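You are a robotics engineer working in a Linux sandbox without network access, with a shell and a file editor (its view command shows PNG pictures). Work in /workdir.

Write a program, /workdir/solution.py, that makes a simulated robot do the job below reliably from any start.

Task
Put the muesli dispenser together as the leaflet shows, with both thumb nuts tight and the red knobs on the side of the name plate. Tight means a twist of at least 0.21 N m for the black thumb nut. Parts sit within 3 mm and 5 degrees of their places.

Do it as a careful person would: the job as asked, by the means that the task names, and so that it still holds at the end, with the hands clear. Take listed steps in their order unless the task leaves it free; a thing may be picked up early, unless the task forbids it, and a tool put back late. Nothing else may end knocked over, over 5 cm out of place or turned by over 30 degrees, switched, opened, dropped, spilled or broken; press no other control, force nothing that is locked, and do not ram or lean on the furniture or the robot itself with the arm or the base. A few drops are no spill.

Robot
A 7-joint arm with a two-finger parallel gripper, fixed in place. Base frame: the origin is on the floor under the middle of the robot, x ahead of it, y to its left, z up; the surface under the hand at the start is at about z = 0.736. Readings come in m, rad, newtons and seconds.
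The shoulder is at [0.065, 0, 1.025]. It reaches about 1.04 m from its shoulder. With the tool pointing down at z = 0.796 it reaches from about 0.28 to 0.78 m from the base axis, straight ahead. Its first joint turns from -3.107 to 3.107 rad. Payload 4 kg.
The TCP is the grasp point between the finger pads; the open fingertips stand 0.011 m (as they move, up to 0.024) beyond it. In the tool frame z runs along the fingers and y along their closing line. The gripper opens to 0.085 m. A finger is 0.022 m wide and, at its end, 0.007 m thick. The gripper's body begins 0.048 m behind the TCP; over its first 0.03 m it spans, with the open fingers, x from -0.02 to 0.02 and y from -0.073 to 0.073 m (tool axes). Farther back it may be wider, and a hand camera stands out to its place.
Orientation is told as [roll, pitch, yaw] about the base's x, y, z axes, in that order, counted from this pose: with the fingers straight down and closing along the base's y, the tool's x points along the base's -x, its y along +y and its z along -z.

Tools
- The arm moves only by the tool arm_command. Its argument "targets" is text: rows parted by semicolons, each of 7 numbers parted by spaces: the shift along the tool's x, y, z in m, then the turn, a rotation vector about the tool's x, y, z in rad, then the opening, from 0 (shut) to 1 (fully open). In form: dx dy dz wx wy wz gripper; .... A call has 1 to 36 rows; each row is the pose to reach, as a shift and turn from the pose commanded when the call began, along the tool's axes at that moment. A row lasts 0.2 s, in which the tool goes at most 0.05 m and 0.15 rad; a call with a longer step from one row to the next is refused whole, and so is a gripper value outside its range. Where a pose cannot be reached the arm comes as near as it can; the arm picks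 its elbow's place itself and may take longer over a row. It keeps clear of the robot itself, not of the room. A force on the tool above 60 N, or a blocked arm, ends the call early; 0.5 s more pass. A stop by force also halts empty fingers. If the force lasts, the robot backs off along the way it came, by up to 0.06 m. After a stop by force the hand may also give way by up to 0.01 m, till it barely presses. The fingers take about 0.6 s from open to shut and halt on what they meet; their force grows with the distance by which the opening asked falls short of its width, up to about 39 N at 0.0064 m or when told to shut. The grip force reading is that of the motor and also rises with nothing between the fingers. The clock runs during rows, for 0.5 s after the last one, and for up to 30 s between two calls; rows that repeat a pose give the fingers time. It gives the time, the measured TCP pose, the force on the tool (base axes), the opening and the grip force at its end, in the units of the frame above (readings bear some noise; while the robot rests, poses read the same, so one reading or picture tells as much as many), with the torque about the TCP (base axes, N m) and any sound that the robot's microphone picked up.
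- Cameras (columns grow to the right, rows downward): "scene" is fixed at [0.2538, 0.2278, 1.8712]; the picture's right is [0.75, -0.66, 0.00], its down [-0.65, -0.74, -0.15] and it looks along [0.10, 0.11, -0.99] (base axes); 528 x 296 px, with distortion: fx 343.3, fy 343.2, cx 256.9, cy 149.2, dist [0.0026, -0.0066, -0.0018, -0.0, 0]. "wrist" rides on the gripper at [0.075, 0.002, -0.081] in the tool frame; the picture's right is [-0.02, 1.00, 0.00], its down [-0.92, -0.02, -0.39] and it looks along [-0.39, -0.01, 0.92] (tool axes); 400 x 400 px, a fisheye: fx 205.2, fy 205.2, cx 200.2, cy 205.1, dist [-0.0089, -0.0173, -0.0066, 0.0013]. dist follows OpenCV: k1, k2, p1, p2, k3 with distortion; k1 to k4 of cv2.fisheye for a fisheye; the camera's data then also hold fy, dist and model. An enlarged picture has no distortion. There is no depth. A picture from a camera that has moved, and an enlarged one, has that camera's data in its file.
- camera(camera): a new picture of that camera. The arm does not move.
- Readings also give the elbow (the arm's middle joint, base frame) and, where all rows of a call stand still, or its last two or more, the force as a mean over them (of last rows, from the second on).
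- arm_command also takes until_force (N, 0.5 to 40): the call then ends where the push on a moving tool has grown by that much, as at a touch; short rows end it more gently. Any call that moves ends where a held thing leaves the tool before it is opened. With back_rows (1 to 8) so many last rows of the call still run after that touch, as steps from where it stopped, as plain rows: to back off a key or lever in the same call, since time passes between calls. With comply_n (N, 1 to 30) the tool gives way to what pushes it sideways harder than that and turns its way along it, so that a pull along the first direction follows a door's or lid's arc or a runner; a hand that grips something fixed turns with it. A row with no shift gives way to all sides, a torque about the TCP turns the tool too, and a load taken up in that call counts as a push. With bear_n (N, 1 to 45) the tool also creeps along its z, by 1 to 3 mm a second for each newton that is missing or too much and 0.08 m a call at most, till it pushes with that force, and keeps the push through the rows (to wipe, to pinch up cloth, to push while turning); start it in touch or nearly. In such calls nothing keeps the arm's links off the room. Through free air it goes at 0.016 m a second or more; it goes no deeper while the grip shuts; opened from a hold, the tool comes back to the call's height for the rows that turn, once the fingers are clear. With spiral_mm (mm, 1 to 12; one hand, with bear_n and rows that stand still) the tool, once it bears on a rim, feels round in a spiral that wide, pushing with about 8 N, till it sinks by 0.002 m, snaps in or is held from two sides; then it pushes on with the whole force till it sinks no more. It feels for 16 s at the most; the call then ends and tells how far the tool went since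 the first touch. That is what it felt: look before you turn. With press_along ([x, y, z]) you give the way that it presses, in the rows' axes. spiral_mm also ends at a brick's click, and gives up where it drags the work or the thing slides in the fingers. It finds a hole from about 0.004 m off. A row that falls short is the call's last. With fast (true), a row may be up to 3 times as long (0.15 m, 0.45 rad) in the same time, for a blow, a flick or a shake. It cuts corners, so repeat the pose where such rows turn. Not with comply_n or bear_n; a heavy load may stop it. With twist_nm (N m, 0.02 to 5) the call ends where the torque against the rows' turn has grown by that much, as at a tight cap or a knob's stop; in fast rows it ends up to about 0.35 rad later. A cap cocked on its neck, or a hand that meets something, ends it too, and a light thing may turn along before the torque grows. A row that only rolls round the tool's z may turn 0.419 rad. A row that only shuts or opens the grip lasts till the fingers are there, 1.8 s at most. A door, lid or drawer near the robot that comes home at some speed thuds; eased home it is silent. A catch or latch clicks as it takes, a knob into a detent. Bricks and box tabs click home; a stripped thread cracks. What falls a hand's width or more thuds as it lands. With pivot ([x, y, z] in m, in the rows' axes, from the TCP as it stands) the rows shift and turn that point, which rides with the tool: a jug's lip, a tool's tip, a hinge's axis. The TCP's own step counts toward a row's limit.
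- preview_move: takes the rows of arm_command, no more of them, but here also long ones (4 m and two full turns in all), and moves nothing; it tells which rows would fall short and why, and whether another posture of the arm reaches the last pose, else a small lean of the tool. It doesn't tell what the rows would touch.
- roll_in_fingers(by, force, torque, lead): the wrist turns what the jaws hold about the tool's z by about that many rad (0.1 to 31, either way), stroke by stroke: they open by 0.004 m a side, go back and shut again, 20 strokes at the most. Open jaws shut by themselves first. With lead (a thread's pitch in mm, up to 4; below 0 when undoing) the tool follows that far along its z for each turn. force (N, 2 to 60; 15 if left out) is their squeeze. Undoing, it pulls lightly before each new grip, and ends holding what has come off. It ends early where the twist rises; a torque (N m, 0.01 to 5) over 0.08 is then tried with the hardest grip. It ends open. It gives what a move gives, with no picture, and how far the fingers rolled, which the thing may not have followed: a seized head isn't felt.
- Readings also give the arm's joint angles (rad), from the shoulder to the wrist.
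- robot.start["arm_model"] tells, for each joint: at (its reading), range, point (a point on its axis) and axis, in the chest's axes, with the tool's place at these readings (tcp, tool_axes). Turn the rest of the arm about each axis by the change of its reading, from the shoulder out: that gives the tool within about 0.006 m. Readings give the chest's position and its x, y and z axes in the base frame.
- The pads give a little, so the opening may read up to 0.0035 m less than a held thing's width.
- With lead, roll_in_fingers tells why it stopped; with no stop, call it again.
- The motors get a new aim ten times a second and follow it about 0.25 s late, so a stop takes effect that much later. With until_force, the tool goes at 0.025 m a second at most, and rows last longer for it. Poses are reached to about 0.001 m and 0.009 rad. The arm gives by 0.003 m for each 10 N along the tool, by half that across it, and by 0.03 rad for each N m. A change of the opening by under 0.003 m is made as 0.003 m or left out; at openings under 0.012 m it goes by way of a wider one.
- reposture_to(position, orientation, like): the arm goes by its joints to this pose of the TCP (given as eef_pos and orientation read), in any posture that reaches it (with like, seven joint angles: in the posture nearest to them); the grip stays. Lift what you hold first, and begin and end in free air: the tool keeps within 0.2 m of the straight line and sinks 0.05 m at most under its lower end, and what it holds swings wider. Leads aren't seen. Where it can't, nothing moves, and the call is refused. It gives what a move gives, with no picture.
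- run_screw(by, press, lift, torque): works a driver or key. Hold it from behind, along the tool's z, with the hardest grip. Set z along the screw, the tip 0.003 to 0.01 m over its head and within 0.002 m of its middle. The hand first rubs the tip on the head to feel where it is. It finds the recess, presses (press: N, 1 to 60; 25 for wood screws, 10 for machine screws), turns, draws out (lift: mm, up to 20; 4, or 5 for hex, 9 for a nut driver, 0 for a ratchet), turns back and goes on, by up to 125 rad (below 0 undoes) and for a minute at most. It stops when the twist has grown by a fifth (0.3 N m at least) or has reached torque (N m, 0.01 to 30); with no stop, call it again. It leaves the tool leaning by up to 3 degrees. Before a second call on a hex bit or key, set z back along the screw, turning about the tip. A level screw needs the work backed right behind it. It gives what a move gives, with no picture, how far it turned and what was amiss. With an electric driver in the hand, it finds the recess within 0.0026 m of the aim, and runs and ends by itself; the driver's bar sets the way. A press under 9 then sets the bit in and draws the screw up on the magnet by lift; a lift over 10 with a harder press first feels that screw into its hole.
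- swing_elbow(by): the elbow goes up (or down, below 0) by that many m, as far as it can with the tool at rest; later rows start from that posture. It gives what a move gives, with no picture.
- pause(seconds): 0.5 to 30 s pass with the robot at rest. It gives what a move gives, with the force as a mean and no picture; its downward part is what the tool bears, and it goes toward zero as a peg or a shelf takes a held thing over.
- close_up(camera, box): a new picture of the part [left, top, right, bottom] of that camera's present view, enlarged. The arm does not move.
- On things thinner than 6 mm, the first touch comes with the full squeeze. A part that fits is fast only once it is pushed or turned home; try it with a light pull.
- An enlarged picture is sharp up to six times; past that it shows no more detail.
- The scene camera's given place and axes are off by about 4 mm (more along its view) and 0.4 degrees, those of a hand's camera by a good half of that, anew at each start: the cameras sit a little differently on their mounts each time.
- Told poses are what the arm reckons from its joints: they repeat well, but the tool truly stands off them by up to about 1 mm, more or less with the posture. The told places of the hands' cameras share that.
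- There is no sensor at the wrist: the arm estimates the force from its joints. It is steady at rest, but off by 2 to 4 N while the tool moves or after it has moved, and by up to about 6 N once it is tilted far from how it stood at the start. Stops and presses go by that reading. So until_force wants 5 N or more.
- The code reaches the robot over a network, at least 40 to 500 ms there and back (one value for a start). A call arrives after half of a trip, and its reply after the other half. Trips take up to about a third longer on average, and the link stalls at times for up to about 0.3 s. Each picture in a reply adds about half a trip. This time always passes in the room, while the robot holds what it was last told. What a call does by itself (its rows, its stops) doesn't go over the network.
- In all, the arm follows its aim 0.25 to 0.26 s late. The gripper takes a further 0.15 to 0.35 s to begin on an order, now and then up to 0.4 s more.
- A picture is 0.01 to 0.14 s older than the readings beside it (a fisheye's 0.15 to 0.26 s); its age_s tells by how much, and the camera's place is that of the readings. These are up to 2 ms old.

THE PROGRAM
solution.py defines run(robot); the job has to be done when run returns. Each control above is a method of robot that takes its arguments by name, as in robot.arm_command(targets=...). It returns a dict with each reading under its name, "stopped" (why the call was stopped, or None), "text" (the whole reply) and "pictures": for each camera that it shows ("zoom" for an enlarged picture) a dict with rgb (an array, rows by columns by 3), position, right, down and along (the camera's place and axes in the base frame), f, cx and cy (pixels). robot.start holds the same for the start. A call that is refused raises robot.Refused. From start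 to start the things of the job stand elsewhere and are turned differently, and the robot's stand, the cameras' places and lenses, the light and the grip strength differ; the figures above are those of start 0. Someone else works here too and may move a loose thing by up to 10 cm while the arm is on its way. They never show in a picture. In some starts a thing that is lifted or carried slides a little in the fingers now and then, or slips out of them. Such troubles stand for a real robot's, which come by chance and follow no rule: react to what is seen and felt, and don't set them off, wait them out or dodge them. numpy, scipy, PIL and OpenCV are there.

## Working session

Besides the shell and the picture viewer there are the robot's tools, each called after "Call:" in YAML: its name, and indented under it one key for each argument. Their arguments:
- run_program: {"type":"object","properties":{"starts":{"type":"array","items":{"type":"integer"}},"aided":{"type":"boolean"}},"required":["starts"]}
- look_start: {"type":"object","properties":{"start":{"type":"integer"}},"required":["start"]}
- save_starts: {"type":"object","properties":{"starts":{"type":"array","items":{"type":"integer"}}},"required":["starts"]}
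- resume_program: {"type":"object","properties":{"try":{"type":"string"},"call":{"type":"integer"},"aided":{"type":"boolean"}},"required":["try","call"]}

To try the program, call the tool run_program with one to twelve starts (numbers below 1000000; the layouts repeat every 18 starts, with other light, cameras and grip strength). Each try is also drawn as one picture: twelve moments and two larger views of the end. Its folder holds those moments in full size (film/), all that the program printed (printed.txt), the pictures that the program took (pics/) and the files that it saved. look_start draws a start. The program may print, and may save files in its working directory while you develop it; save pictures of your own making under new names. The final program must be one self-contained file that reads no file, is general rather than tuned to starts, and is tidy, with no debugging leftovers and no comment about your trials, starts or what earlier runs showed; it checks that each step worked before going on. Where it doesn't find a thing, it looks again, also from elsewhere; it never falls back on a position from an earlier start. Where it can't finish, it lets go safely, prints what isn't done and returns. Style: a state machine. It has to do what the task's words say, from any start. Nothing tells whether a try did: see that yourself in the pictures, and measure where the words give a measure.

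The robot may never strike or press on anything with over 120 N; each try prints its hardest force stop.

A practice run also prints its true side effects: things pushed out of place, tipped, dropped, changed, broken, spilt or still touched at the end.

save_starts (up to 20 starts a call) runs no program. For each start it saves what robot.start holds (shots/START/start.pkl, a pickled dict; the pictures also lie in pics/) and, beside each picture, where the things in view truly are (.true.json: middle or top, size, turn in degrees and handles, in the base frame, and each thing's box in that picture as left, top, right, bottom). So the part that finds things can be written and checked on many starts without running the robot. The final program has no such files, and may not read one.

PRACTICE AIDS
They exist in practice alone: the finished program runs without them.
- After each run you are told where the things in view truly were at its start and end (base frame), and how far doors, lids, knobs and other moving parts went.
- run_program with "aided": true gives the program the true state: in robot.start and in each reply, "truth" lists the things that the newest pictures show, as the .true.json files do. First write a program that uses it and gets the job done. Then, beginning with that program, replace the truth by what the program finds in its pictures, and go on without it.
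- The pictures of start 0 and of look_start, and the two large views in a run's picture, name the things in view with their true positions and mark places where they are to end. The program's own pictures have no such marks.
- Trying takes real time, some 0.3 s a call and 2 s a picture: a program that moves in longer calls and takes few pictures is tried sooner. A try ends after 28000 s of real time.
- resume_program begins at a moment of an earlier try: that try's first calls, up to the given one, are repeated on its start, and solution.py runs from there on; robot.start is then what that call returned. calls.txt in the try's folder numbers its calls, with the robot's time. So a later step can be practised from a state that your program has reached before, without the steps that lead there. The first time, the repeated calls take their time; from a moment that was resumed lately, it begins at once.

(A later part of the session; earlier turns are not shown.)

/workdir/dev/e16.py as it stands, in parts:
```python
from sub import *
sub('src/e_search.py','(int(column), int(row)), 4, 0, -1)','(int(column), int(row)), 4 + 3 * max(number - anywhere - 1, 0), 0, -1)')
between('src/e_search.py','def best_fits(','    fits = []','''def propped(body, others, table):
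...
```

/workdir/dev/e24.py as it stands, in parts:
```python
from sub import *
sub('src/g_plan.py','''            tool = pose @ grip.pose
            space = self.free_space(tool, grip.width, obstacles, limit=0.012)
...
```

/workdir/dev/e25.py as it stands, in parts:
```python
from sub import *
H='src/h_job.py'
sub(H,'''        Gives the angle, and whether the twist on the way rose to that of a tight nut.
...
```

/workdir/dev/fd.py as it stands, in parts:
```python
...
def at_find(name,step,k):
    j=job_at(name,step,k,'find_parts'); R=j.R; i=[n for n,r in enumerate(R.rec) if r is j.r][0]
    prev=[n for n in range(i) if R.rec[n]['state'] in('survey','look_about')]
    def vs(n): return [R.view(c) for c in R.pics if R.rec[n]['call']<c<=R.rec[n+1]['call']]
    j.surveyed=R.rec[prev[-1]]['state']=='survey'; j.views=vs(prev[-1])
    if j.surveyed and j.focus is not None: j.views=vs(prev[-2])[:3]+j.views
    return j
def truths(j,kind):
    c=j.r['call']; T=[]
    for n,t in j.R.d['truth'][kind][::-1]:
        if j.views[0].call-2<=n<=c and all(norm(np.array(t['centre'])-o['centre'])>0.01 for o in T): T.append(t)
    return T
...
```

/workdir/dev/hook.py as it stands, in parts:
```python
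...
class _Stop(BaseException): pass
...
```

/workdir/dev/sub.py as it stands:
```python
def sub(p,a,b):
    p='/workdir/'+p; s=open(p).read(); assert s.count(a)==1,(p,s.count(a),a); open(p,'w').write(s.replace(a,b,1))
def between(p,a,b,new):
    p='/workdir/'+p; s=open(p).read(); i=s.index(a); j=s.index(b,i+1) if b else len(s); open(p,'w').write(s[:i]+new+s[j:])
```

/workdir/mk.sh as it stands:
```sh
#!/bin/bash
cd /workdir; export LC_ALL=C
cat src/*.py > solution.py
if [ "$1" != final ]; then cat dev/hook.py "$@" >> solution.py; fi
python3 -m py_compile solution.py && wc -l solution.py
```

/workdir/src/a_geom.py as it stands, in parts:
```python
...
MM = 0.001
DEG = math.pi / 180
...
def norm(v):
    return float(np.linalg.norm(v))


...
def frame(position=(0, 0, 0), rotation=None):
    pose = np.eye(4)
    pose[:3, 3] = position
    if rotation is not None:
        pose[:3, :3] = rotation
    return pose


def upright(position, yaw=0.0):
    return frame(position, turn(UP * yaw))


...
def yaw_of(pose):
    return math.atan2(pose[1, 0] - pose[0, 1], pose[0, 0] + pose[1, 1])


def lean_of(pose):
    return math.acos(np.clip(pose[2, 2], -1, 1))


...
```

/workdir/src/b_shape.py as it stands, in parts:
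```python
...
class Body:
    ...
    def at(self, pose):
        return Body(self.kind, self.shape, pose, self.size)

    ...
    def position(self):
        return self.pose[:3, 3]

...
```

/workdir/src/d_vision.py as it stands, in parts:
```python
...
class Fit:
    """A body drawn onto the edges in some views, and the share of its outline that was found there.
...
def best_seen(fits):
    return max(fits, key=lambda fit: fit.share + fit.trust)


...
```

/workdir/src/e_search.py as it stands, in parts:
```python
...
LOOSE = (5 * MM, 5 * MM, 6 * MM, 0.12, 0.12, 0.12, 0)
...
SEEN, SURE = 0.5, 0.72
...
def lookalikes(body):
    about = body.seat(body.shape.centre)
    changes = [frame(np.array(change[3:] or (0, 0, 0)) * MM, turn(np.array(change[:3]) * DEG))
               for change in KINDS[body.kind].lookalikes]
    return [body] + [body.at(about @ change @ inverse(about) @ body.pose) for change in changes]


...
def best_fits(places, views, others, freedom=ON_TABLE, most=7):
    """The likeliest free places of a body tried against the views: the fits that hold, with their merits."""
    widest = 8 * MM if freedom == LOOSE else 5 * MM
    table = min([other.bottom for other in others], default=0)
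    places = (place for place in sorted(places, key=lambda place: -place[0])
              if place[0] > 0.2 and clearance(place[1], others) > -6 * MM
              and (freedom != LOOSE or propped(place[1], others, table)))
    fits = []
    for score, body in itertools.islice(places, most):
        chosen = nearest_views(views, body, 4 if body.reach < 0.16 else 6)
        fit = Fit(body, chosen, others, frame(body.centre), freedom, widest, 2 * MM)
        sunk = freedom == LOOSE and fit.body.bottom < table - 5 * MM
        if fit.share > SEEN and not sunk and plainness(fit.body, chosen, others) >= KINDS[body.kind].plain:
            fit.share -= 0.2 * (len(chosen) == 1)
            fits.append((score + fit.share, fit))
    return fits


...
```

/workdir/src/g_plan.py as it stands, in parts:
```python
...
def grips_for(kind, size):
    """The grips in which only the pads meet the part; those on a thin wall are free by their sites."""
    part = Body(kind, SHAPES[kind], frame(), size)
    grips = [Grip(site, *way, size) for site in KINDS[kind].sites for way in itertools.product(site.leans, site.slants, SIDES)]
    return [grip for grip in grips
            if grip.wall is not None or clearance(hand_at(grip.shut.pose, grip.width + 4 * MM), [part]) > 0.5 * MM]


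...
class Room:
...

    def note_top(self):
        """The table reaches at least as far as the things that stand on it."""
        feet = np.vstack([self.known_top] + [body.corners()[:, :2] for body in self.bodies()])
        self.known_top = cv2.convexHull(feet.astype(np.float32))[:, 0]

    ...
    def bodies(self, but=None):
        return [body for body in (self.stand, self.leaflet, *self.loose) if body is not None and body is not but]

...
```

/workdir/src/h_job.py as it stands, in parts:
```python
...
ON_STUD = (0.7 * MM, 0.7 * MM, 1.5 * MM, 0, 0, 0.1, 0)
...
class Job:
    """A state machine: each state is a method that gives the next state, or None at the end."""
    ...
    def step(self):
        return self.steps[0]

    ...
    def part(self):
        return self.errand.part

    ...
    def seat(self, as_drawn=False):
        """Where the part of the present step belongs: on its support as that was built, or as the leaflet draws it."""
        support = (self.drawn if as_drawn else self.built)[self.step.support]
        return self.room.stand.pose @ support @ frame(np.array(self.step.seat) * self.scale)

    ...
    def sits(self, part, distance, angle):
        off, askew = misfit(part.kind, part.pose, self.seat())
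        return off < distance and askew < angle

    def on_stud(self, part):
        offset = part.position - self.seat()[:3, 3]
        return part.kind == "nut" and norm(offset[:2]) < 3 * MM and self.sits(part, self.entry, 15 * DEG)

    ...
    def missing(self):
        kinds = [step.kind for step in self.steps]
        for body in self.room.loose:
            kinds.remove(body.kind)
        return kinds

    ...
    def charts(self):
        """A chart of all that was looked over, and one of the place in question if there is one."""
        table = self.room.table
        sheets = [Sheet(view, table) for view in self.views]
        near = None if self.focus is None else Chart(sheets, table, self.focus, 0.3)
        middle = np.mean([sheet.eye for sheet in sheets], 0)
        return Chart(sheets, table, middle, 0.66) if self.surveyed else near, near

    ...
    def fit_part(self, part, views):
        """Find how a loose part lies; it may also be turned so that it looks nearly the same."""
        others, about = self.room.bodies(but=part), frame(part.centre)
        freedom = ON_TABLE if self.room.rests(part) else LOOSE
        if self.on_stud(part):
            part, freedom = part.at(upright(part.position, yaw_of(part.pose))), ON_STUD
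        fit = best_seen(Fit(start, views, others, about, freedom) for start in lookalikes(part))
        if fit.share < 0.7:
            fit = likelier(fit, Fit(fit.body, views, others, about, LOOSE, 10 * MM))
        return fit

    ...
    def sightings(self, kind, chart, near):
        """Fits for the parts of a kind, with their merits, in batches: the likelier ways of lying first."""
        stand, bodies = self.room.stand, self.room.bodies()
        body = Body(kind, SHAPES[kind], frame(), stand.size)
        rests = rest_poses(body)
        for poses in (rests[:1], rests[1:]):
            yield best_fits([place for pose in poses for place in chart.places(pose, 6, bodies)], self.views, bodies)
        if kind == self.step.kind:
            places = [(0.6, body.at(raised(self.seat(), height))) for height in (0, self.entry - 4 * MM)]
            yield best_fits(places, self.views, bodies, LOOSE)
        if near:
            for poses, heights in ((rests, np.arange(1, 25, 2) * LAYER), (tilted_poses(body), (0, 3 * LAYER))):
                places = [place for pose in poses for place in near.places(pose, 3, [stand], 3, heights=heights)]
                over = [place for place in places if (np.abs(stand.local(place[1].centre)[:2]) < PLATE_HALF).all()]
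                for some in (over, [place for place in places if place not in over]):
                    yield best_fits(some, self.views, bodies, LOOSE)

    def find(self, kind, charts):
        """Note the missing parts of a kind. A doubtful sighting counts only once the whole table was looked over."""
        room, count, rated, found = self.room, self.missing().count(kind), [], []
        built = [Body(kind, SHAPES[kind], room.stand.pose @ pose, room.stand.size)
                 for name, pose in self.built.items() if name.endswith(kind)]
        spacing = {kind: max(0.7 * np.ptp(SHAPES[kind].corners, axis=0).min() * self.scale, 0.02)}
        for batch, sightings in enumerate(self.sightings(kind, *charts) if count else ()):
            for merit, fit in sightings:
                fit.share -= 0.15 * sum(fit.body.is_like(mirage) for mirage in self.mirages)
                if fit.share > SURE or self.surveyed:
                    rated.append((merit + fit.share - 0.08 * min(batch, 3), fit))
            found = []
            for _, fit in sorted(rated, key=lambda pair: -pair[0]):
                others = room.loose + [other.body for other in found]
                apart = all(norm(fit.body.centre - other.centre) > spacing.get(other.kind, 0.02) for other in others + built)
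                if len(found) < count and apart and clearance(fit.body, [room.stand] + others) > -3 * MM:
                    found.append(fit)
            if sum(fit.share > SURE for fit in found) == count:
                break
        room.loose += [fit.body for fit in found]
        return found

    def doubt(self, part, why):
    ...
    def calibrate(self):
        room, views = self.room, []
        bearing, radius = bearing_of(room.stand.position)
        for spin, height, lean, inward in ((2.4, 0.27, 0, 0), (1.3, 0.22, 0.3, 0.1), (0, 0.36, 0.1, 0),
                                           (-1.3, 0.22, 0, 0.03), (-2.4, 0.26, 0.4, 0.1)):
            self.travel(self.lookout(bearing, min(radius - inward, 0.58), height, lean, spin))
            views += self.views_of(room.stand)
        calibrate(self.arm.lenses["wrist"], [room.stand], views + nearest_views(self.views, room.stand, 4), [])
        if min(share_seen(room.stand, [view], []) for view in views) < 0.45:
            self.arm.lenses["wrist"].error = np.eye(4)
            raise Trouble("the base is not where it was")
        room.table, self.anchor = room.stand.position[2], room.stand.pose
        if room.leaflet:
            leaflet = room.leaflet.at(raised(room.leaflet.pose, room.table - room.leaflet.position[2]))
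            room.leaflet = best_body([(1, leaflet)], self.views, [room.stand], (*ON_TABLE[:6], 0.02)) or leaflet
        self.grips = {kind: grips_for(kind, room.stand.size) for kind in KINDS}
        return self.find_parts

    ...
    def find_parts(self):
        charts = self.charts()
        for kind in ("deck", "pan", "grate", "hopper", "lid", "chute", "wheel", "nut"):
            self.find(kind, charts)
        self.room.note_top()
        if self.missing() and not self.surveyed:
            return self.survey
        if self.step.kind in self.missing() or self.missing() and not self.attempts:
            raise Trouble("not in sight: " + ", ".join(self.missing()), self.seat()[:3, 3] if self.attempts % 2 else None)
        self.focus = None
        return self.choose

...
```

```bash
cd /workdir && cat > dev/e26.py <<'EOF'
from sub import *
H='src/h_job.py'
sub(H,'''norm(offset[:2]) < 3 * MM and self.sits(part, self.entry, 15 * DEG)''','''norm(offset[:2]) < 6 * MM and self.sits(part, self.entry, 15 * DEG)''')
sub(H,'''            part, freedom = part.at(upright(part.position, yaw_of(part.pose))), ON_STUD
        fit = best_seen(Fit(start, views, others, about, freedom) for start in lookalikes(part))
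        if fit.share < 0.7:
''','''            part, freedom = part.at(upright((*self.seat()[:2, 3], part.position[2]), yaw_of(part.pose))), ON_STUD
        fit = best_seen(Fit(start, views, others, about, freedom) for start in lookalikes(part))
        if fit.share < (0.45 if freedom == ON_STUD else 0.7):
''')
sub(H,'''        if near:
            for poses''','''        if near and (kind == self.step.kind or self.surveyed):
            for poses''')
sub(H,'''        for batch, sightings in enumerate(''','''        # A part that has not been handled yet is unlikely to have toppled.
        oddness = 0.08 if kind == self.step.kind else 0.24
        for batch, sightings in enumerate(''')
sub(H,'''merit + fit.share - 0.08 * min(batch, 3)''','''merit + fit.share - oddness * min(batch, 3)''')
sub(H,'''        room.loose += [fit.body for fit in found]
''','''        room.loose += [fit.body for fit in found]
        room.note_top(fit.body for fit in found if fit.share > SURE and lean_of(fit.body.pose) < 1 * DEG)
''')
sub(H,'''        self.room.note_top()
''','')
sub(H,'''        self.grips = {kind: grips_for(''','''        room.note_top(room.bodies())
        self.grips = {kind: grips_for(''')
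sub('src/g_plan.py','''    def note_top(self):''','''    def note_top(self, bodies):''')
sub('src/g_plan.py','''for body in self.bodies()])
        self.known_top''','''for body in bodies])
        self.known_top''')
sub('src/e_search.py','''    widest = 8 * MM if freedom == LOOSE else 5 * MM
    table''','''    table''')
sub('src/e_search.py','''        fit = Fit(body, chosen, others, frame(body.centre), freedom, widest, 2 * MM)
''','''        finest = 2 * MM * max(body.shape.blur, 1)
        widest = 8 * MM if freedom == LOOSE else max(5 * MM, 2 * finest)
        fit = Fit(body, chosen, others, frame(body.centre), freedom, widest, finest)
''')
EOF
(cd dev && python3 e26.py) && ./mk.sh && cat > dev/first.py <<'EOF'
from fd import *
for name in sys.argv[1:]:
    try: j=at_find(name,'pan',0)
    except Exception as e: continue
    j.room.note_top(j.room.bodies()); ch=j.charts(); out=[]
    for kind in ("deck", "pan", "grate", "hopper", "lid", "chute", "wheel", "nut"):
        F=j.find(kind,ch); T=truths(j,kind)
        for f in F:
            e=min([norm(f.body.centre-t['centre']) for t in T],default=9)
            if e>0.007 or f.share<0.72: out.append('%s %.2f err %.0f'%(kind,f.share,e*1e3))
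    print(name[-3:],*out,*['MISSING '+m for m in j.missing()],end=' | ',flush=True)
EOF
cd dev; L=($(ls -d ../runs/02[245]_*/ | xargs -n1 basename)); echo ${#L[@]}; (timeout 560 python3 first.py ${L[@]:0:18} > ../tmp/o1 &  timeout 560 python3 first.py ${L[@]:18} > ../tmp/o2; wait); cat ../tmp/o1 ../tmp/o2
```

```text
2437 solution.py
36
162 hopper 0.71 err 3 | 181 | 185 pan 0.71 err 1 | 187 | 189 pan 0.70 err 1 nut 0.71 err 1 | 190 | 192 hopper 0.67 err 1 | 193 | 194 | 195 lid 0.72 err 1 | 196 pan 0.66 err 5 | 197 | 203 pan 0.71 err 2 | 210 pan 0.69 err 1 | 211 | 212 pan 0.71 err 2 | 213 | 214 | 215 hopper 0.70 err 0 | 216 | 217 | 218 | 219 nut 0.63 err 1 | 220 | 221 | 222 | 223 | 224 | 225 | 226 | 227 chute 0.71 err 1 | 228 | 229 | 230 | 231 | 232 | 
```

```bash
cd /workdir && ./mk.sh final && cp solution.py tmp/solution_026.py && grep -n "open(\|truth\|pickle\|imwrite" solution.py | head
```

```text
2327 solution.py
```

Call:
run_program:
  starts: [233,234,235,236,237,238,239,240,241,242,243,244]

```text
start 233: the program ran to its end; ended at 1354 s after 626 calls; force stops 0; side effects: none; picture: runs/026_start233/film.png
truly, at the start (base frame, m): muesli dispenser base middle [0.496, 0.062, 0.818], turned -79.0 degrees; crumb pan middle [0.271, 0.315, 0.756], turned -79.0 degrees; wire grate middle [0.394, -0.295, 0.763], turned 99.0 degrees; dispenser deck middle [0.355, -0.009, 0.752], turned -92.0 degrees; portion chute middle [0.606, 0.224, 0.791], turned -11.0 degrees; paddle wheel middle [0.387, 0.477, 0.765], turned 66.0 degrees; muesli hopper middle [0.574, 0.474, 0.812], turned -90.0 degrees; muesli hopper lid middle [0.406, 0.317, 0.765], turned -85.0 degrees; portion chute middle [0.667, -0.096, 0.791], turned 76.0 degrees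; paddle wheel middle [0.574, -0.319, 0.765], turned 35.0 degrees; muesli hopper middle [0.68, -0.195, 0.812], turned 23.0 degrees; muesli hopper lid middle [0.526, -0.162, 0.765], turned 178.0 degrees; black thumb nut middle [0.305, 0.499, 0.755], turned 73.0 degrees; black thumb nut middle [0.617, -0.389, 0.755], turned -119.0 degrees
truly, at the end (base frame, m): muesli dispenser base middle [0.496, 0.062, 0.818], turned -79.0 degrees; crumb pan middle [0.495, 0.062, 0.77], turned 101.0 degrees; wire grate middle [0.498, 0.062, 0.78], turned 101.0 degrees; dispenser deck middle [0.496, 0.062, 0.876], turned -79.0 degrees; portion chute middle [0.485, 0.116, 0.897], turned -79.0 degrees; paddle wheel middle [0.472, 0.114, 0.906], turned -79.0 degrees; muesli hopper middle [0.506, 0.007, 0.995], turned -93.0 degrees; muesli hopper lid middle [0.485, 0.116, 1.069], turned -113.0 degrees; portion chute middle [0.506, 0.007, 0.897], turned -79.0 degrees; paddle wheel middle [0.493, 0.006, 0.906], turned -79.0 degrees; muesli hopper middle [0.485, 0.117, 0.995], turned 62.0 degrees; muesli hopper lid middle [0.506, 0.007, 1.069], turned -154.0 degrees; black thumb nut middle [0.521, -0.064, 0.889], turned -26.0 degrees; black thumb nut middle [0.471, 0.188, 0.889], turned -154.0 degrees
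The dispenser is put together.

start 234: the program ran to its end; ended at 1596 s after 684 calls; force stops 0; side effects: none; picture: runs/026_start234/film.png
truly, at the start (base frame, m): muesli dispenser base middle [0.434, 0.416, 0.81], turned -33.0 degrees; crumb pan middle [0.097, 0.465, 0.745], turned -49.0 degrees; wire grate middle [0.521, 0.098, 0.752], turned -58.0 degrees; dispenser deck middle [0.334, 0.282, 0.741], turned 160.0 degrees; portion chute middle [0.324, 0.624, 0.781], turned -127.0 degrees; paddle wheel middle [0.055, 0.697, 0.754], turned -166.0 degrees; muesli hopper middle [0.216, 0.684, 0.804], turned -48.0 degrees; muesli hopper lid middle [0.201, 0.55, 0.754], turned -2.0 degrees; portion chute middle [0.683, 0.059, 0.781], turned -175.0 degrees; paddle wheel middle [0.56, 0.211, 0.754], turned -144.0 degrees; muesli hopper middle [0.8, 0.356, 0.804], turned 71.0 degrees; muesli hopper lid middle [0.727, 0.189, 0.754], turned 24.0 degrees; black thumb nut middle [0.154, 0.764, 0.744], turned 10.0 degrees; black thumb nut middle [0.446, 0.047, 0.744], turned -69.0 degrees
truly, at the end (base frame, m): muesli dispenser base middle [0.433, 0.416, 0.81], turned -33.0 degrees; crumb pan middle [0.433, 0.417, 0.759], turned 147.0 degrees; wire grate middle [0.432, 0.416, 0.77], turned -33.0 degrees; dispenser deck middle [0.434, 0.415, 0.87], turned 146.0 degrees; portion chute middle [0.385, 0.447, 0.892], turned 146.0 degrees; paddle wheel middle [0.473, 0.372, 0.901], turned -34.0 degrees; muesli hopper middle [0.385, 0.447, 0.994], turned -112.0 degrees; muesli hopper lid middle [0.385, 0.447, 1.072], turned -19.0 degrees; portion chute middle [0.482, 0.383, 0.892], turned 146.0 degrees; paddle wheel middle [0.378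, 0.435, 0.901], turned -34.0 degrees; muesli hopper middle [0.482, 0.382, 0.994], turned 101.0 degrees; muesli hopper lid middle [0.482, 0.382, 1.072], turned 56.0 degrees; black thumb nut middle [0.546, 0.342, 0.883], turned -89.0 degrees; black thumb nut middle [0.321, 0.489, 0.883], turned 179.0 degrees
The dispenser is put together.

start 235: the program ran to its end; ended at 1416 s after 644 calls; force stops 0; side effects: none; picture: runs/026_start235/film.png
truly, at the start (base frame, m): muesli dispenser base middle [0.602, 0.315, 0.819], turned 31.0 degrees; crumb pan middle [0.231, 0.412, 0.756], turned -56.0 degrees; wire grate middle [0.694, -0.062, 0.762], turned -51.0 degrees; dispenser deck middle [0.411, 0.195, 0.752], turned -49.0 degrees; portion chute middle [0.421, 0.425, 0.791], turned -147.0 degrees; paddle wheel middle [0.076, 0.602, 0.765], turned -68.0 degrees; muesli hopper middle [0.472, 0.543, 0.813], turned -89.0 degrees; muesli hopper lid middle [0.322, 0.548, 0.764], turned -147.0 degrees; portion chute middle [0.806, 0.276, 0.791], turned -70.0 degrees; paddle wheel middle [0.772, 0.078, 0.765], turned -52.0 degrees; muesli hopper middle [0.877, 0.143, 0.813], turned 96.0 degrees; muesli hopper lid middle [0.674, 0.177, 0.764], turned -36.0 degrees; black thumb nut middle [0.185, 0.645, 0.755], turned 96.0 degrees; black thumb nut middle [0.577, 0.061, 0.755], turned 110.0 degrees
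truly, at the end (base frame, m): muesli dispenser base middle [0.602, 0.315, 0.819], turned 31.0 degrees; crumb pan middle [0.602, 0.314, 0.769], turned -149.0 degrees; wire grate middle [0.599, 0.314, 0.78], turned -149.0 degrees; dispenser deck middle [0.602, 0.315, 0.879], turned 31.0 degrees; portion chute middle [0.553, 0.286, 0.901], turned 31.0 degrees; paddle wheel middle [0.657, 0.332, 0.909], turned 31.0 degrees; muesli hopper middle [0.552, 0.287, 1.001], turned -133.0 degrees; muesli hopper lid middle [0.651, 0.345, 1.077], turned -150.0 degrees; portion chute middle [0.65, 0.344, 0.901], turned -149.0 degrees; paddle wheel middle [0.56, 0.275, 0.909], turned 31.0 degrees; muesli hopper middle [0.65, 0.345, 1.001], turned 109.0 degrees; muesli hopper lid middle [0.553, 0.286, 1.077], turned -19.0 degrees; black thumb nut middle [0.715, 0.383, 0.892], turned 15.0 degrees; black thumb nut middle [0.488, 0.247, 0.892], turned 99.0 degrees
The dispenser is put together.

start 236: the program ran to its end; ended at 1311 s after 625 calls; force stops 0; side effects: none; picture: runs/026_start236/film.png
truly, at the start (base frame, m): muesli dispenser base middle [0.57, 0.038, 0.813], turned -103.0 degrees; crumb pan middle [0.45, 0.322, 0.751], turned -105.0 degrees; wire grate middle [0.371, -0.254, 0.758], turned -86.0 degrees; dispenser deck middle [0.418, 0.037, 0.747], turned -95.0 degrees; portion chute middle [0.716, 0.034, 0.785], turned 5.0 degrees; paddle wheel middle [0.573, 0.387, 0.76], turned 5.0 degrees; muesli hopper middle [0.716, 0.23, 0.808], turned 161.0 degrees; muesli hopper lid middle [0.589, 0.253, 0.76], turned -108.0 degrees; portion chute middle [0.709, -0.136, 0.785], turned -140.0 degrees; paddle wheel middle [0.598, -0.507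, 0.76], turned 113.0 degrees; muesli hopper middle [0.641, -0.251, 0.808], turned -115.0 degrees; muesli hopper lid middle [0.484, -0.258, 0.76], turned 11.0 degrees; black thumb nut middle [0.713, 0.399, 0.75], turned 121.0 degrees; black thumb nut middle [0.529, -0.376, 0.75], turned 56.0 degrees
truly, at the end (base frame, m): muesli dispenser base middle [0.569, 0.037, 0.813], turned -102.0 degrees; crumb pan middle [0.569, 0.037, 0.764], turned -103.0 degrees; wire grate middle [0.569, 0.037, 0.775], turned -103.0 degrees; dispenser deck middle [0.569, 0.037, 0.872], turned -102.0 degrees; portion chute middle [0.556, -0.018, 0.893], turned 77.0 degrees; paddle wheel middle [0.569, 0.094, 0.902], turned -103.0 degrees; muesli hopper middle [0.557, -0.018, 0.991], turned 164.0 degrees; muesli hopper lid middle [0.556, -0.017, 1.066], turned -146.0 degrees; portion chute middle [0.581, 0.091, 0.893], turned -103.0 degrees; paddle wheel middle [0.543, -0.014, 0.902], turned -103.0 degrees; muesli hopper middle [0.581, 0.091, 0.991], turned -86.0 degrees; muesli hopper lid middle [0.58, 0.091, 1.066], turned 59.0 degrees; black thumb nut middle [0.541, -0.09, 0.884], turned -3.0 degrees; black thumb nut middle [0.597, 0.164, 0.884], turned -14.0 degrees
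The dispenser is put together.

start 237: the program ran to its end; ended at 1163 s after 603 calls; force stops 0; side effects: none; picture: runs/026_start237/film.png
truly, at the start (base frame, m): muesli dispenser base middle [0.636, 0.243, 0.819], turned -86.0 degrees; crumb pan middle [0.286, 0.353, 0.757], turned -66.0 degrees; wire grate middle [0.568, -0.138, 0.764], turned -57.0 degrees; dispenser deck middle [0.465, 0.116, 0.754], turned -77.0 degrees; portion chute middle [0.248, 0.616, 0.791], turned -79.0 degrees; paddle wheel middle [0.527, 0.494, 0.766], turned 39.0 degrees; muesli hopper middle [0.434, 0.697, 0.813], turned 120.0 degrees; muesli hopper lid middle [0.425, 0.428, 0.766], turned -61.0 degrees; portion chute middle [0.688, -0.244, 0.791], turned 43.0 degrees; paddle wheel middle [0.731, -0.144, 0.766], turned -33.0 degrees; muesli hopper middle [0.815, 0.105, 0.813], turned -50.0 degrees; muesli hopper lid middle [0.919, -0.18, 0.766], turned 179.0 degrees; black thumb nut middle [0.443, 0.569, 0.756], turned 117.0 degrees; black thumb nut middle [0.669, 0.011, 0.756], turned 69.0 degrees
truly, at the end (base frame, m): muesli dispenser base middle [0.635, 0.243, 0.819], turned -86.0 degrees; crumb pan middle [0.635, 0.242, 0.771], turned -86.0 degrees; wire grate middle [0.635, 0.243, 0.781], turned -86.0 degrees; dispenser deck middle [0.636, 0.242, 0.877], turned -86.0 degrees; portion chute middle [0.64, 0.187, 0.898], turned -86.0 degrees; paddle wheel middle [0.628, 0.187, 0.906], turned -86.0 degrees; muesli hopper middle [0.64, 0.187, 0.994], turned 96.0 degrees; muesli hopper lid middle [0.631, 0.298, 1.068], turned -71.0 degrees; portion chute middle [0.631, 0.297, 0.898], turned 94.0 degrees; paddle wheel middle [0.618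, 0.296, 0.906], turned -86.0 degrees; muesli hopper middle [0.631, 0.297, 0.994], turned -35.0 degrees; muesli hopper lid middle [0.641, 0.187, 1.068], turned -150.0 degrees; black thumb nut middle [0.645, 0.115, 0.889], turned -35.0 degrees; black thumb nut middle [0.625, 0.37, 0.889], turned -32.0 degrees
grasp: the fingers missed
The dispenser is put together.

start 238: the program ran to its end; ended at 1411 s after 664 calls; force stops 0; side effects: none; picture: runs/026_start238/film.png
truly, at the start (base frame, m): muesli dispenser base middle [0.46, -0.241, 0.816], turned -97.0 degrees; crumb pan middle [0.354, 0.087, 0.754], turned -109.0 degrees; wire grate middle [0.261, -0.562, 0.761], turned -99.0 degrees; dispenser deck middle [0.307, -0.195, 0.751], turned 78.0 degrees; portion chute middle [0.607, -0.19, 0.788], turned -176.0 degrees; paddle wheel middle [0.509, 0.279, 0.763], turned -169.0 degrees; muesli hopper middle [0.667, 0.062, 0.81], turned -14.0 degrees; muesli hopper lid middle [0.498, 0.029, 0.763], turned 71.0 degrees; portion chute middle [0.595, -0.347, 0.788], turned 138.0 degrees; paddle wheel middle [0.397, -0.606, 0.763], turned -97.0 degrees; muesli hopper middle [0.456, -0.722, 0.81], turned 61.0 degrees; muesli hopper lid middle [0.425, -0.472, 0.763], turned -105.0 degrees; black thumb nut middle [0.613, -0.064, 0.753], turned -6.0 degrees; black thumb nut middle [0.554, -0.518, 0.753], turned -136.0 degrees
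truly, at the end (base frame, m): muesli dispenser base middle [0.46, -0.242, 0.816], turned -97.0 degrees; crumb pan middle [0.46, -0.242, 0.768], turned -97.0 degrees; wire grate middle [0.46, -0.241, 0.778], turned -97.0 degrees; dispenser deck middle [0.46, -0.242, 0.874], turned 83.0 degrees; portion chute middle [0.466, -0.188, 0.895], turned -97.0 degrees; paddle wheel middle [0.44, -0.296, 0.903], turned -97.0 degrees; muesli hopper middle [0.467, -0.188, 0.991], turned -55.0 degrees; muesli hopper lid middle [0.467, -0.188, 1.065], turned 52.0 degrees; portion chute middle [0.453, -0.297, 0.895], turned 83.0 degrees; paddle wheel middle [0.454, -0.186, 0.903], turned -97.0 degrees; muesli hopper middle [0.452, -0.297, 0.991], turned 91.0 degrees; muesli hopper lid middle [0.453, -0.298, 1.065], turned -93.0 degrees; black thumb nut middle [0.475, -0.115, 0.886], turned -76.0 degrees; black thumb nut middle [0.444, -0.369, 0.886], turned -167.0 degrees
grasp: something is in the fingers' way
lift: stopped in row 6: the held thing left the tool; the commanded pose is now the measured one
The dispenser is put together.

start 239: the program ran to its end; ended at 1412 s after 709 calls; force stops 0; side effects: none; picture: runs/026_start239/film.png
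truly, at the start (base frame, m): muesli dispenser base middle [0.512, 0.026, 0.809], turned -86.0 degrees; crumb pan middle [0.276, 0.331, 0.747], turned 105.0 degrees; wire grate middle [0.412, -0.406, 0.754], turned 95.0 degrees; dispenser deck middle [0.359, -0.002, 0.743], turned -79.0 degrees; portion chute middle [0.544, 0.361, 0.781], turned 154.0 degrees; paddle wheel middle [0.4, 0.402, 0.756], turned 168.0 degrees; muesli hopper middle [0.678, 0.42, 0.803], turned -132.0 degrees; muesli hopper lid middle [0.43, 0.265, 0.756], turned -78.0 degrees; portion chute middle [0.658, -0.053, 0.781], turned -176.0 degrees; paddle wheel middle [0.518, -0.382, 0.756], turned 0.0 degrees; muesli hopper middle [0.655, -0.364, 0.803], turned 16.0 degrees; muesli hopper lid middle [0.586, -0.227, 0.756], turned -71.0 degrees; black thumb nut middle [0.6, 0.182, 0.746], turned 9.0 degrees; black thumb nut middle [0.723, -0.223, 0.746], turned -176.0 degrees
truly, at the end (base frame, m): muesli dispenser base middle [0.511, 0.026, 0.809], turned -86.0 degrees; crumb pan middle [0.511, 0.026, 0.76], turned -86.0 degrees; wire grate middle [0.51, 0.026, 0.771], turned 94.0 degrees; dispenser deck middle [0.511, 0.026, 0.867], turned -86.0 degrees; portion chute middle [0.507, 0.081, 0.888], turned 95.0 degrees; paddle wheel middle [0.503, -0.029, 0.896], turned -86.0 degrees; muesli hopper middle [0.517, -0.029, 0.984], turned -128.0 degrees; muesli hopper lid middle [0.508, 0.081, 1.059], turned -103.0 degrees; portion chute middle [0.515, -0.029, 0.888], turned -86.0 degrees; paddle wheel middle [0.494, 0.08, 0.896], turned -85.0 degrees; muesli hopper middle [0.509, 0.081, 0.984], turned 94.0 degrees; muesli hopper lid middle [0.516, -0.029, 1.059], turned -64.0 degrees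; black thumb nut middle [0.501, 0.154, 0.879], turned 166.0 degrees; black thumb nut middle [0.521, -0.102, 0.879], turned -35.0 degrees
lift: stopped in row 7: the held thing left the tool; the commanded pose is now the measured one
lift: stopped in row 7: the held thing left the tool; the commanded pose is now the measured one
approach: the nut is not where it was
bring: stopped in row 8: the held thing left the tool; the commanded pose is now the measured one
The dispenser is put together.

start 240: the program ran to its end; ended at 928 s after 394 calls; force stops 0; side effects: none; picture: runs/026_start240/film.png
truly, at the start (base frame, m): muesli dispenser base middle [0.487, 0.25, 0.819], turned -62.0 degrees; crumb pan middle [0.145, 0.415, 0.757], turned -56.0 degrees; wire grate middle [0.634, -0.143, 0.763], turned -45.0 degrees; dispenser deck middle [0.358, 0.12, 0.753], turned -45.0 degrees; portion chute middle [0.585, 0.377, 0.791], turned 67.0 degrees; paddle wheel middle [0.544, 0.457, 0.766], turned 122.0 degrees; muesli hopper middle [0.393, 0.573, 0.813], turned -56.0 degrees; muesli hopper lid middle [0.316, 0.457, 0.765], turned -50.0 degrees; portion chute middle [0.824, -0.172, 0.791], turned -125.0 degrees; paddle wheel middle [0.728, 0.22, 0.766], turned -107.0 degrees; muesli hopper middle [0.873, -0.012, 0.813], turned -122.0 degrees; muesli hopper lid middle [0.601, 0.044, 0.765], turned -44.0 degrees; black thumb nut middle [0.184, 0.526, 0.756], turned 148.0 degrees; black thumb nut middle [0.505, -0.064, 0.756], turned 170.0 degrees
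truly, at the end (base frame, m): muesli dispenser base middle [0.487, 0.25, 0.819], turned -62.0 degrees; crumb pan middle [0.145, 0.415, 0.757], turned -56.0 degrees; wire grate middle [0.634, -0.143, 0.763], turned -45.0 degrees; dispenser deck middle [0.358, 0.12, 0.753], turned -45.0 degrees; portion chute middle [0.585, 0.377, 0.791], turned 67.0 degrees; paddle wheel middle [0.544, 0.457, 0.766], turned 122.0 degrees; muesli hopper middle [0.393, 0.573, 0.813], turned -56.0 degrees; muesli hopper lid middle [0.316, 0.457, 0.765], turned -50.0 degrees; portion chute middle [0.824, -0.172, 0.791], turned -125.0 degrees; paddle wheel middle [0.728, 0.22, 0.766], turned -107.0 degrees; muesli hopper middle [0.873, -0.012, 0.813], turned -122.0 degrees; muesli hopper lid middle [0.601, 0.044, 0.765], turned -44.0 degrees; black thumb nut middle [0.184, 0.526, 0.756], turned 148.0 degrees; black thumb nut middle [0.505, -0.064, 0.756], turned 170.0 degrees
find_parts: not in sight: nut, lid
approach: the pan is not where it was
find_parts: not in sight: pan, nut, lid
approach: the pan is not where it was
approach: the pan is not where it was
plan: there is no way to take the pan
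find_parts: not in sight: pan, lid
find_parts: not in sight: pan, nut, lid
approach: the pan is not where it was
find_parts: not in sight: pan, nut, lid
find_parts: not in sight: pan, nut, lid
Not done: pan, grate, deck, left nut, right nut, left chute, right chute, left wheel, right wheel, left hopper, right hopper, left lid, right lid

start 241: the program ran to its end; ended at 1628 s after 685 calls; force stops 0; side effects: none; picture: runs/026_start241/film.png
truly, at the start (base frame, m): muesli dispenser base middle [0.475, -0.234, 0.801], turned 80.0 degrees; crumb pan middle [0.347, 0.096, 0.741], turned -100.0 degrees; wire grate middle [0.275, -0.458, 0.748], turned -89.0 degrees; dispenser deck middle [0.321, -0.196, 0.738], turned -100.0 degrees; portion chute middle [0.67, -0.033, 0.775], turned -22.0 degrees; paddle wheel middle [0.477, 0.206, 0.75], turned 75.0 degrees; muesli hopper middle [0.743, 0.065, 0.796], turned 45.0 degrees; muesli hopper lid middle [0.554, 0.06, 0.75], turned -102.0 degrees; portion chute middle [0.578, -0.471, 0.775], turned 179.0 degrees; paddle wheel middle [0.359, -0.649, 0.75], turned 3.0 degrees; muesli hopper middle [0.539, -0.636, 0.796], turned 131.0 degrees; muesli hopper lid middle [0.422, -0.482, 0.75], turned -102.0 degrees; black thumb nut middle [0.716, 0.177, 0.74], turned 178.0 degrees; black thumb nut middle [0.68, -0.527, 0.74], turned 173.0 degrees; muesli dispenser leaflet middle [0.783, -0.281, 0.875], turned -99.0 degrees
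truly, at the end (base frame, m): muesli dispenser base middle [0.474, -0.234, 0.801], turned 80.0 degrees; crumb pan middle [0.473, -0.235, 0.754], turned 80.0 degrees; wire grate middle [0.472, -0.237, 0.764], turned -100.0 degrees; dispenser deck middle [0.474, -0.234, 0.858], turned -100.0 degrees; portion chute middle [0.484, -0.182, 0.878], turned -100.0 degrees; muesli hopper middle [0.465, -0.287, 0.972], turned -40.0 degrees; muesli hopper lid middle [0.464, -0.288, 1.044], turned -156.0 degrees; portion chute middle [0.464, -0.287, 0.878], turned -100.0 degrees; paddle wheel middle [0.497, -0.184, 0.886], turned 80.0 degrees; muesli hopper middle [0.483, -0.181, 0.972], turned 135.0 degrees; muesli hopper lid middle [0.483, -0.182, 1.044], turned -80.0 degrees; black thumb nut middle [0.452, -0.357, 0.87], turned -136.0 degrees; black thumb nut middle [0.496, -0.111, 0.87], turned 67.0 degrees
align: stopped in row 4: the held thing left the tool; the commanded pose is now the measured one
bring: stopped in row 21: the held thing left the tool; the commanded pose is now the measured one
approach: the hopper is not where it was
The dispenser is put together.

start 242: the program ran to its end; ended at 1268 s after 652 calls; force stops 0; side effects: none; picture: runs/026_start242/film.png
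truly, at the start (base frame, m): muesli dispenser base middle [0.522, 0.229, 0.809], turned -45.0 degrees; crumb pan middle [0.233, 0.308, 0.748], turned -43.0 degrees; wire grate middle [0.615, -0.05, 0.755], turned 102.0 degrees; dispenser deck middle [0.4, 0.105, 0.745], turned 138.0 degrees; portion chute middle [0.632, 0.35, 0.782], turned 100.0 degrees; paddle wheel middle [0.235, 0.483, 0.757], turned -49.0 degrees; muesli hopper middle [0.266, 0.626, 0.803], turned -128.0 degrees; muesli hopper lid middle [0.386, 0.457, 0.757], turned -39.0 degrees; portion chute middle [0.703, 0.226, 0.782], turned -73.0 degrees; paddle wheel middle [0.754, -0.196, 0.757], turned 85.0 degrees; muesli hopper middle [0.928, -0.05, 0.803], turned -33.0 degrees; muesli hopper lid middle [0.79, 0.09, 0.757], turned -63.0 degrees; black thumb nut middle [0.481, 0.625, 0.748], turned -139.0 degrees; black thumb nut middle [0.745, -0.02, 0.748], turned -90.0 degrees
truly, at the end (base frame, m): muesli dispenser base middle [0.521, 0.228, 0.809], turned -45.0 degrees; crumb pan middle [0.521, 0.228, 0.762], turned 135.0 degrees; wire grate middle [0.521, 0.228, 0.772], turned 135.0 degrees; dispenser deck middle [0.521, 0.227, 0.866], turned 135.0 degrees; portion chute middle [0.559, 0.189, 0.886], turned 135.0 degrees; paddle wheel middle [0.474, 0.257, 0.895], turned -45.0 degrees; muesli hopper middle [0.482, 0.266, 0.981], turned -173.0 degrees; muesli hopper lid middle [0.482, 0.265, 1.054], turned -66.0 degrees; portion chute middle [0.483, 0.266, 0.886], turned -45.0 degrees; paddle wheel middle [0.551, 0.181, 0.895], turned -45.0 degrees; muesli hopper middle [0.559, 0.189, 0.981], turned 1.0 degrees; muesli hopper lid middle [0.559, 0.189, 1.054], turned -36.0 degrees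; black thumb nut middle [0.61, 0.139, 0.878], turned 177.0 degrees; black thumb nut middle [0.432, 0.317, 0.878], turned -25.0 degrees
The dispenser is put together.

start 243: the program ran to its end; ended at 1080 s after 476 calls; force stops 0; side effects: md pan on the floor; picture: runs/026_start243/film.png
truly, at the start (base frame, m): muesli dispenser base middle [0.551, 0.161, 0.814], turned -74.0 degrees; crumb pan middle [0.311, 0.406, 0.75], turned -79.0 degrees; wire grate middle [0.499, -0.266, 0.756], turned 150.0 degrees; dispenser deck middle [0.375, 0.012, 0.746], turned 109.0 degrees; portion chute middle [0.692, 0.159, 0.785], turned 39.0 degrees; paddle wheel middle [0.478, 0.545, 0.759], turned -80.0 degrees; muesli hopper middle [0.62, 0.495, 0.808], turned 138.0 degrees; muesli hopper lid middle [0.484, 0.38, 0.758], turned -74.0 degrees; portion chute middle [0.681, -0.082, 0.785], turned -76.0 degrees; paddle wheel middle [0.669, -0.331, 0.759], turned -176.0 degrees; muesli hopper middle [0.79, -0.195, 0.808], turned 138.0 degrees; muesli hopper lid middle [0.561, -0.073, 0.758], turned -71.0 degrees; black thumb nut middle [0.327, 0.634, 0.749], turned -59.0 degrees; black thumb nut middle [0.738, -0.055, 0.749], turned -44.0 degrees
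truly, at the end (base frame, m): muesli dispenser base middle [0.551, 0.161, 0.814], turned -74.0 degrees; crumb pan middle [-0.223, 0.293, 0.01], turned -64.0 degrees; wire grate middle [0.499, -0.266, 0.756], turned 150.0 degrees; dispenser deck middle [0.375, 0.012, 0.746], turned 109.0 degrees; portion chute middle [0.692, 0.159, 0.785], turned 39.0 degrees; paddle wheel middle [0.478, 0.545, 0.759], turned -80.0 degrees; muesli hopper middle [0.62, 0.495, 0.808], turned 138.0 degrees; muesli hopper lid middle [0.484, 0.38, 0.758], turned -74.0 degrees; portion chute middle [0.681, -0.082, 0.785], turned -76.0 degrees; paddle wheel middle [0.669, -0.331, 0.759], turned -176.0 degrees; muesli hopper middle [0.79, -0.195, 0.808], turned 138.0 degrees; muesli hopper lid middle [0.561, -0.073, 0.758], turned -71.0 degrees; black thumb nut middle [0.327, 0.634, 0.749], turned -59.0 degrees; black thumb nut middle [0.738, -0.055, 0.749], turned -44.0 degrees
bring: stopped in row 6: the held thing left the tool; the commanded pose is now the measured one
find_parts: not in sight: pan
find_parts: not in sight: pan
plan: there is no way to take the pan
find_parts: not in sight: pan
find_parts: not in sight: pan
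find_parts: not in sight: pan
find_parts: not in sight: pan
find_parts: not in sight: pan
find_parts: not in sight: pan
find_parts: not in sight: pan
find_parts: not in sight: pan
find_parts: not in sight: pan
find_parts: not in sight: pan
Not done: pan, grate, deck, left nut, right nut, left chute, right chute, left wheel, right wheel, left hopper, right hopper, left lid, right lid

start 244: the program ran to its end; ended at 1244 s after 640 calls; force stops 0; side effects: none; picture: runs/026_start244/film.png
truly, at the start (base frame, m): muesli dispenser base middle [0.593, 0.107, 0.82], turned -78.0 degrees; crumb pan middle [0.388, 0.394, 0.757], turned -91.0 degrees; wire grate middle [0.474, -0.24, 0.764], turned 98.0 degrees; dispenser deck middle [0.446, 0.04, 0.753], turned -95.0 degrees; portion chute middle [0.725, 0.164, 0.792], turned -79.0 degrees; paddle wheel middle [0.396, 0.606, 0.766], turned 135.0 degrees; muesli hopper middle [0.618, 0.558, 0.814], turned 93.0 degrees; muesli hopper lid middle [0.62, 0.414, 0.766], turned -122.0 degrees; portion chute middle [0.743, -0.101, 0.792], turned 70.0 degrees; paddle wheel middle [0.647, -0.259, 0.766], turned 122.0 degrees; muesli hopper middle [0.802, -0.259, 0.814], turned 26.0 degrees; muesli hopper lid middle [0.629, -0.118, 0.766], turned -97.0 degrees; black thumb nut middle [0.275, 0.523, 0.756], turned -77.0 degrees; black thumb nut middle [0.694, -0.192, 0.756], turned -136.0 degrees
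truly, at the end (base frame, m): muesli dispenser base middle [0.593, 0.107, 0.82], turned -78.0 degrees; crumb pan middle [0.594, 0.106, 0.771], turned 102.0 degrees; wire grate middle [0.593, 0.108, 0.781], turned 102.0 degrees; dispenser deck middle [0.592, 0.107, 0.878], turned -78.0 degrees; portion chute middle [0.581, 0.161, 0.9], turned -78.0 degrees; paddle wheel middle [0.591, 0.05, 0.908], turned -78.0 degrees; muesli hopper middle [0.605, 0.051, 0.998], turned 60.0 degrees; muesli hopper lid middle [0.604, 0.052, 1.073], turned -163.0 degrees; portion chute middle [0.604, 0.052, 0.9], turned 102.0 degrees; paddle wheel middle [0.569, 0.159, 0.908], turned -78.0 degrees; muesli hopper middle [0.583, 0.161, 0.998], turned 65.0 degrees; muesli hopper lid middle [0.582, 0.162, 1.073], turned -68.0 degrees; black thumb nut middle [0.567, 0.234, 0.891], turned 116.0 degrees; black thumb nut middle [0.619, -0.02, 0.891], turned 90.0 degrees
The dispenser is put together.
```

View /workdir/runs/026_start240/film.png

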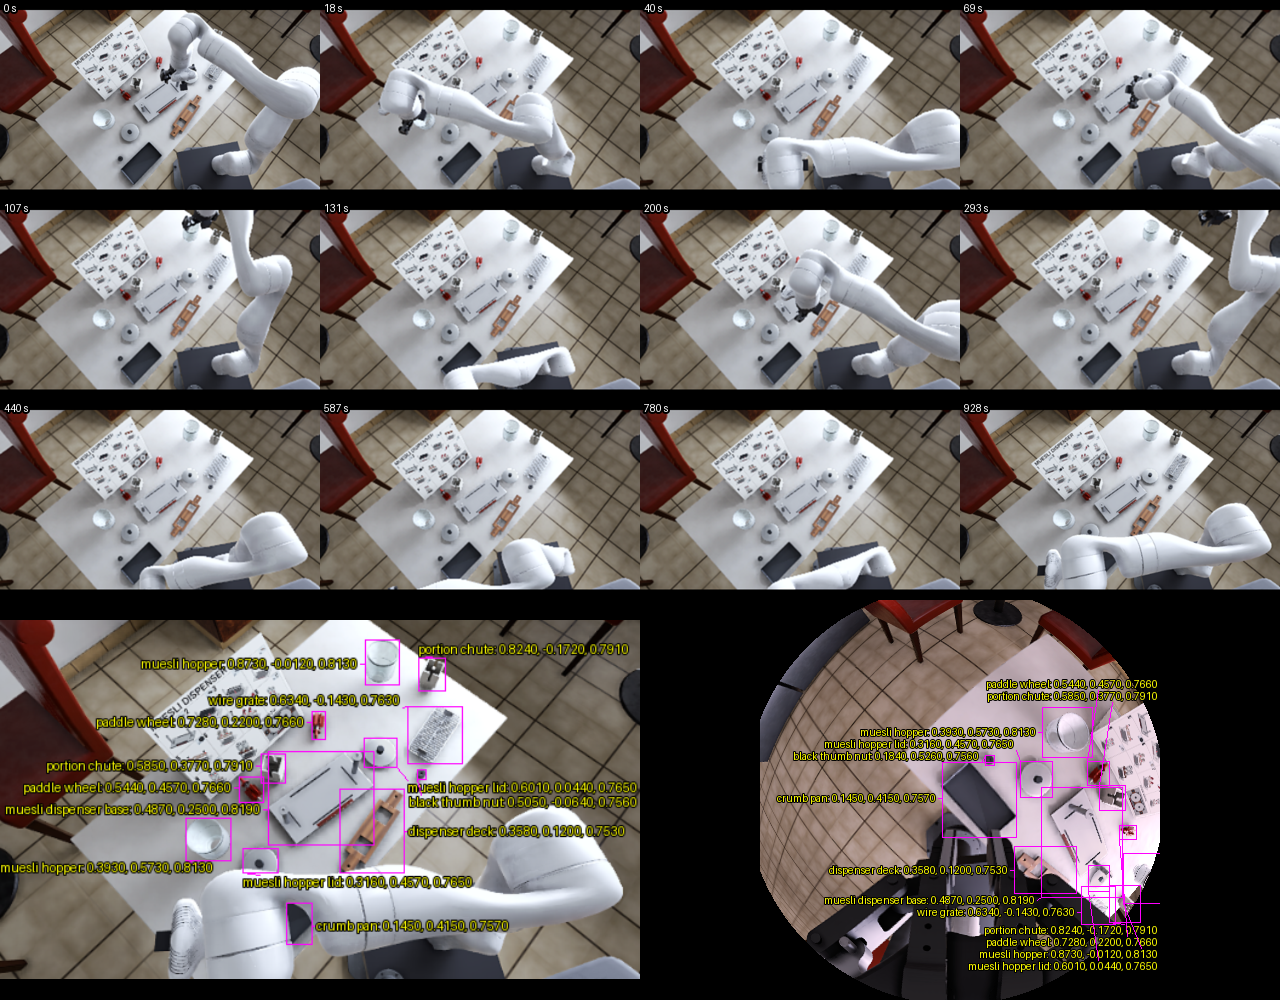

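View /workdir/runs/026_start243/film.png

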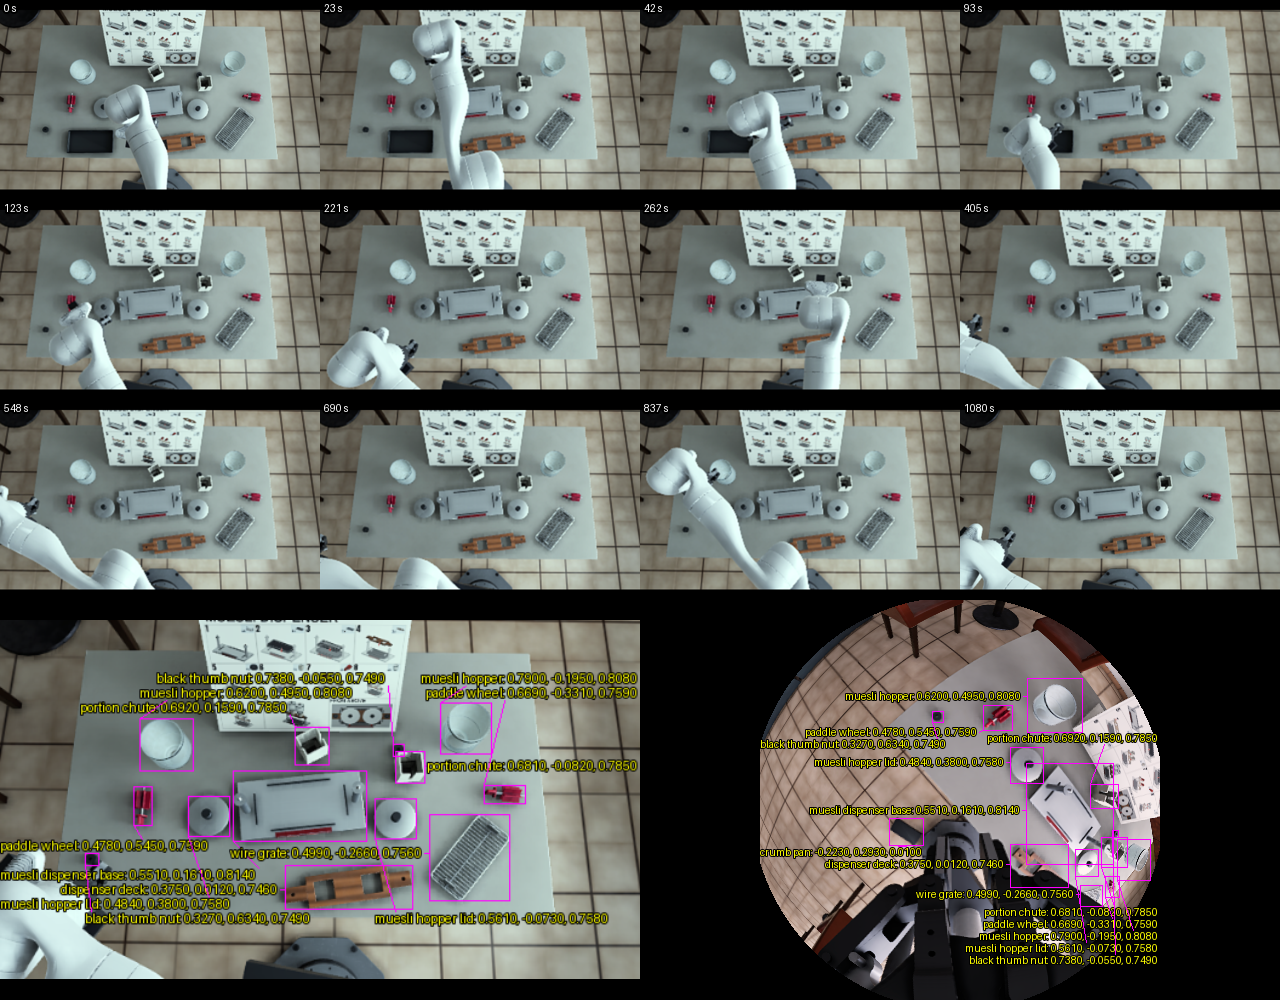

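```bash
cd /workdir; ls runs/026_start240/ runs/026_start240/pics | head -20; sed -n 1,12p runs/026_start240/calls.txt | cut -c1-200; cat runs/026_start240/pics/$(ls runs/026_start240/pics | grep json | sed -n 6p)
```

```text
runs/026_start240/:
calls.txt
film
film.png
pics
printed.txt
solution.py

runs/026_start240/pics:
000_scene.json
000_scene.png
000_wrist.json
000_wrist.png
002_wrist.json
002_wrist.png
003_scene.json
003_scene.png
009_zoom.json
009_zoom.png
010_zoom.json
1 1.1 s pause
2 1.1 s camera
3 1.3 s camera
4 3.1 s arm_command
5 11.0 s reposture_to
6 12.0 s arm_command
7 15.8 s arm_command
8 15.9 s close_up
9 16.0 s close_up
10 18.4 s arm_command
11 18.5 s close_up
12 18.6 s close_up
{"position": [0.1048, 0.6569, 1.2335], "right": [0.9948, -0.0796, -0.0632], "down": [-0.0703, -0.9877, 0.1397], "along": [-0.0735, -0.1345, -0.9882], "f": 342.2, "cx": 171.6, "cy": 477.1, "age_s": 0.208}
```

```bash
cd /workdir && cat > dev/upto.py <<'EOF'
MOST_TROUBLES = 2
_choose = Job.choose
def _ch(s):
    if s.steps and s.step.name == 'deck': raise _Stop()
    return _choose(s)
_ch.__name__ = 'choose'
Job.choose = _ch
EOF
./mk.sh dev/upto.py
```

```text
2444 solution.py
```

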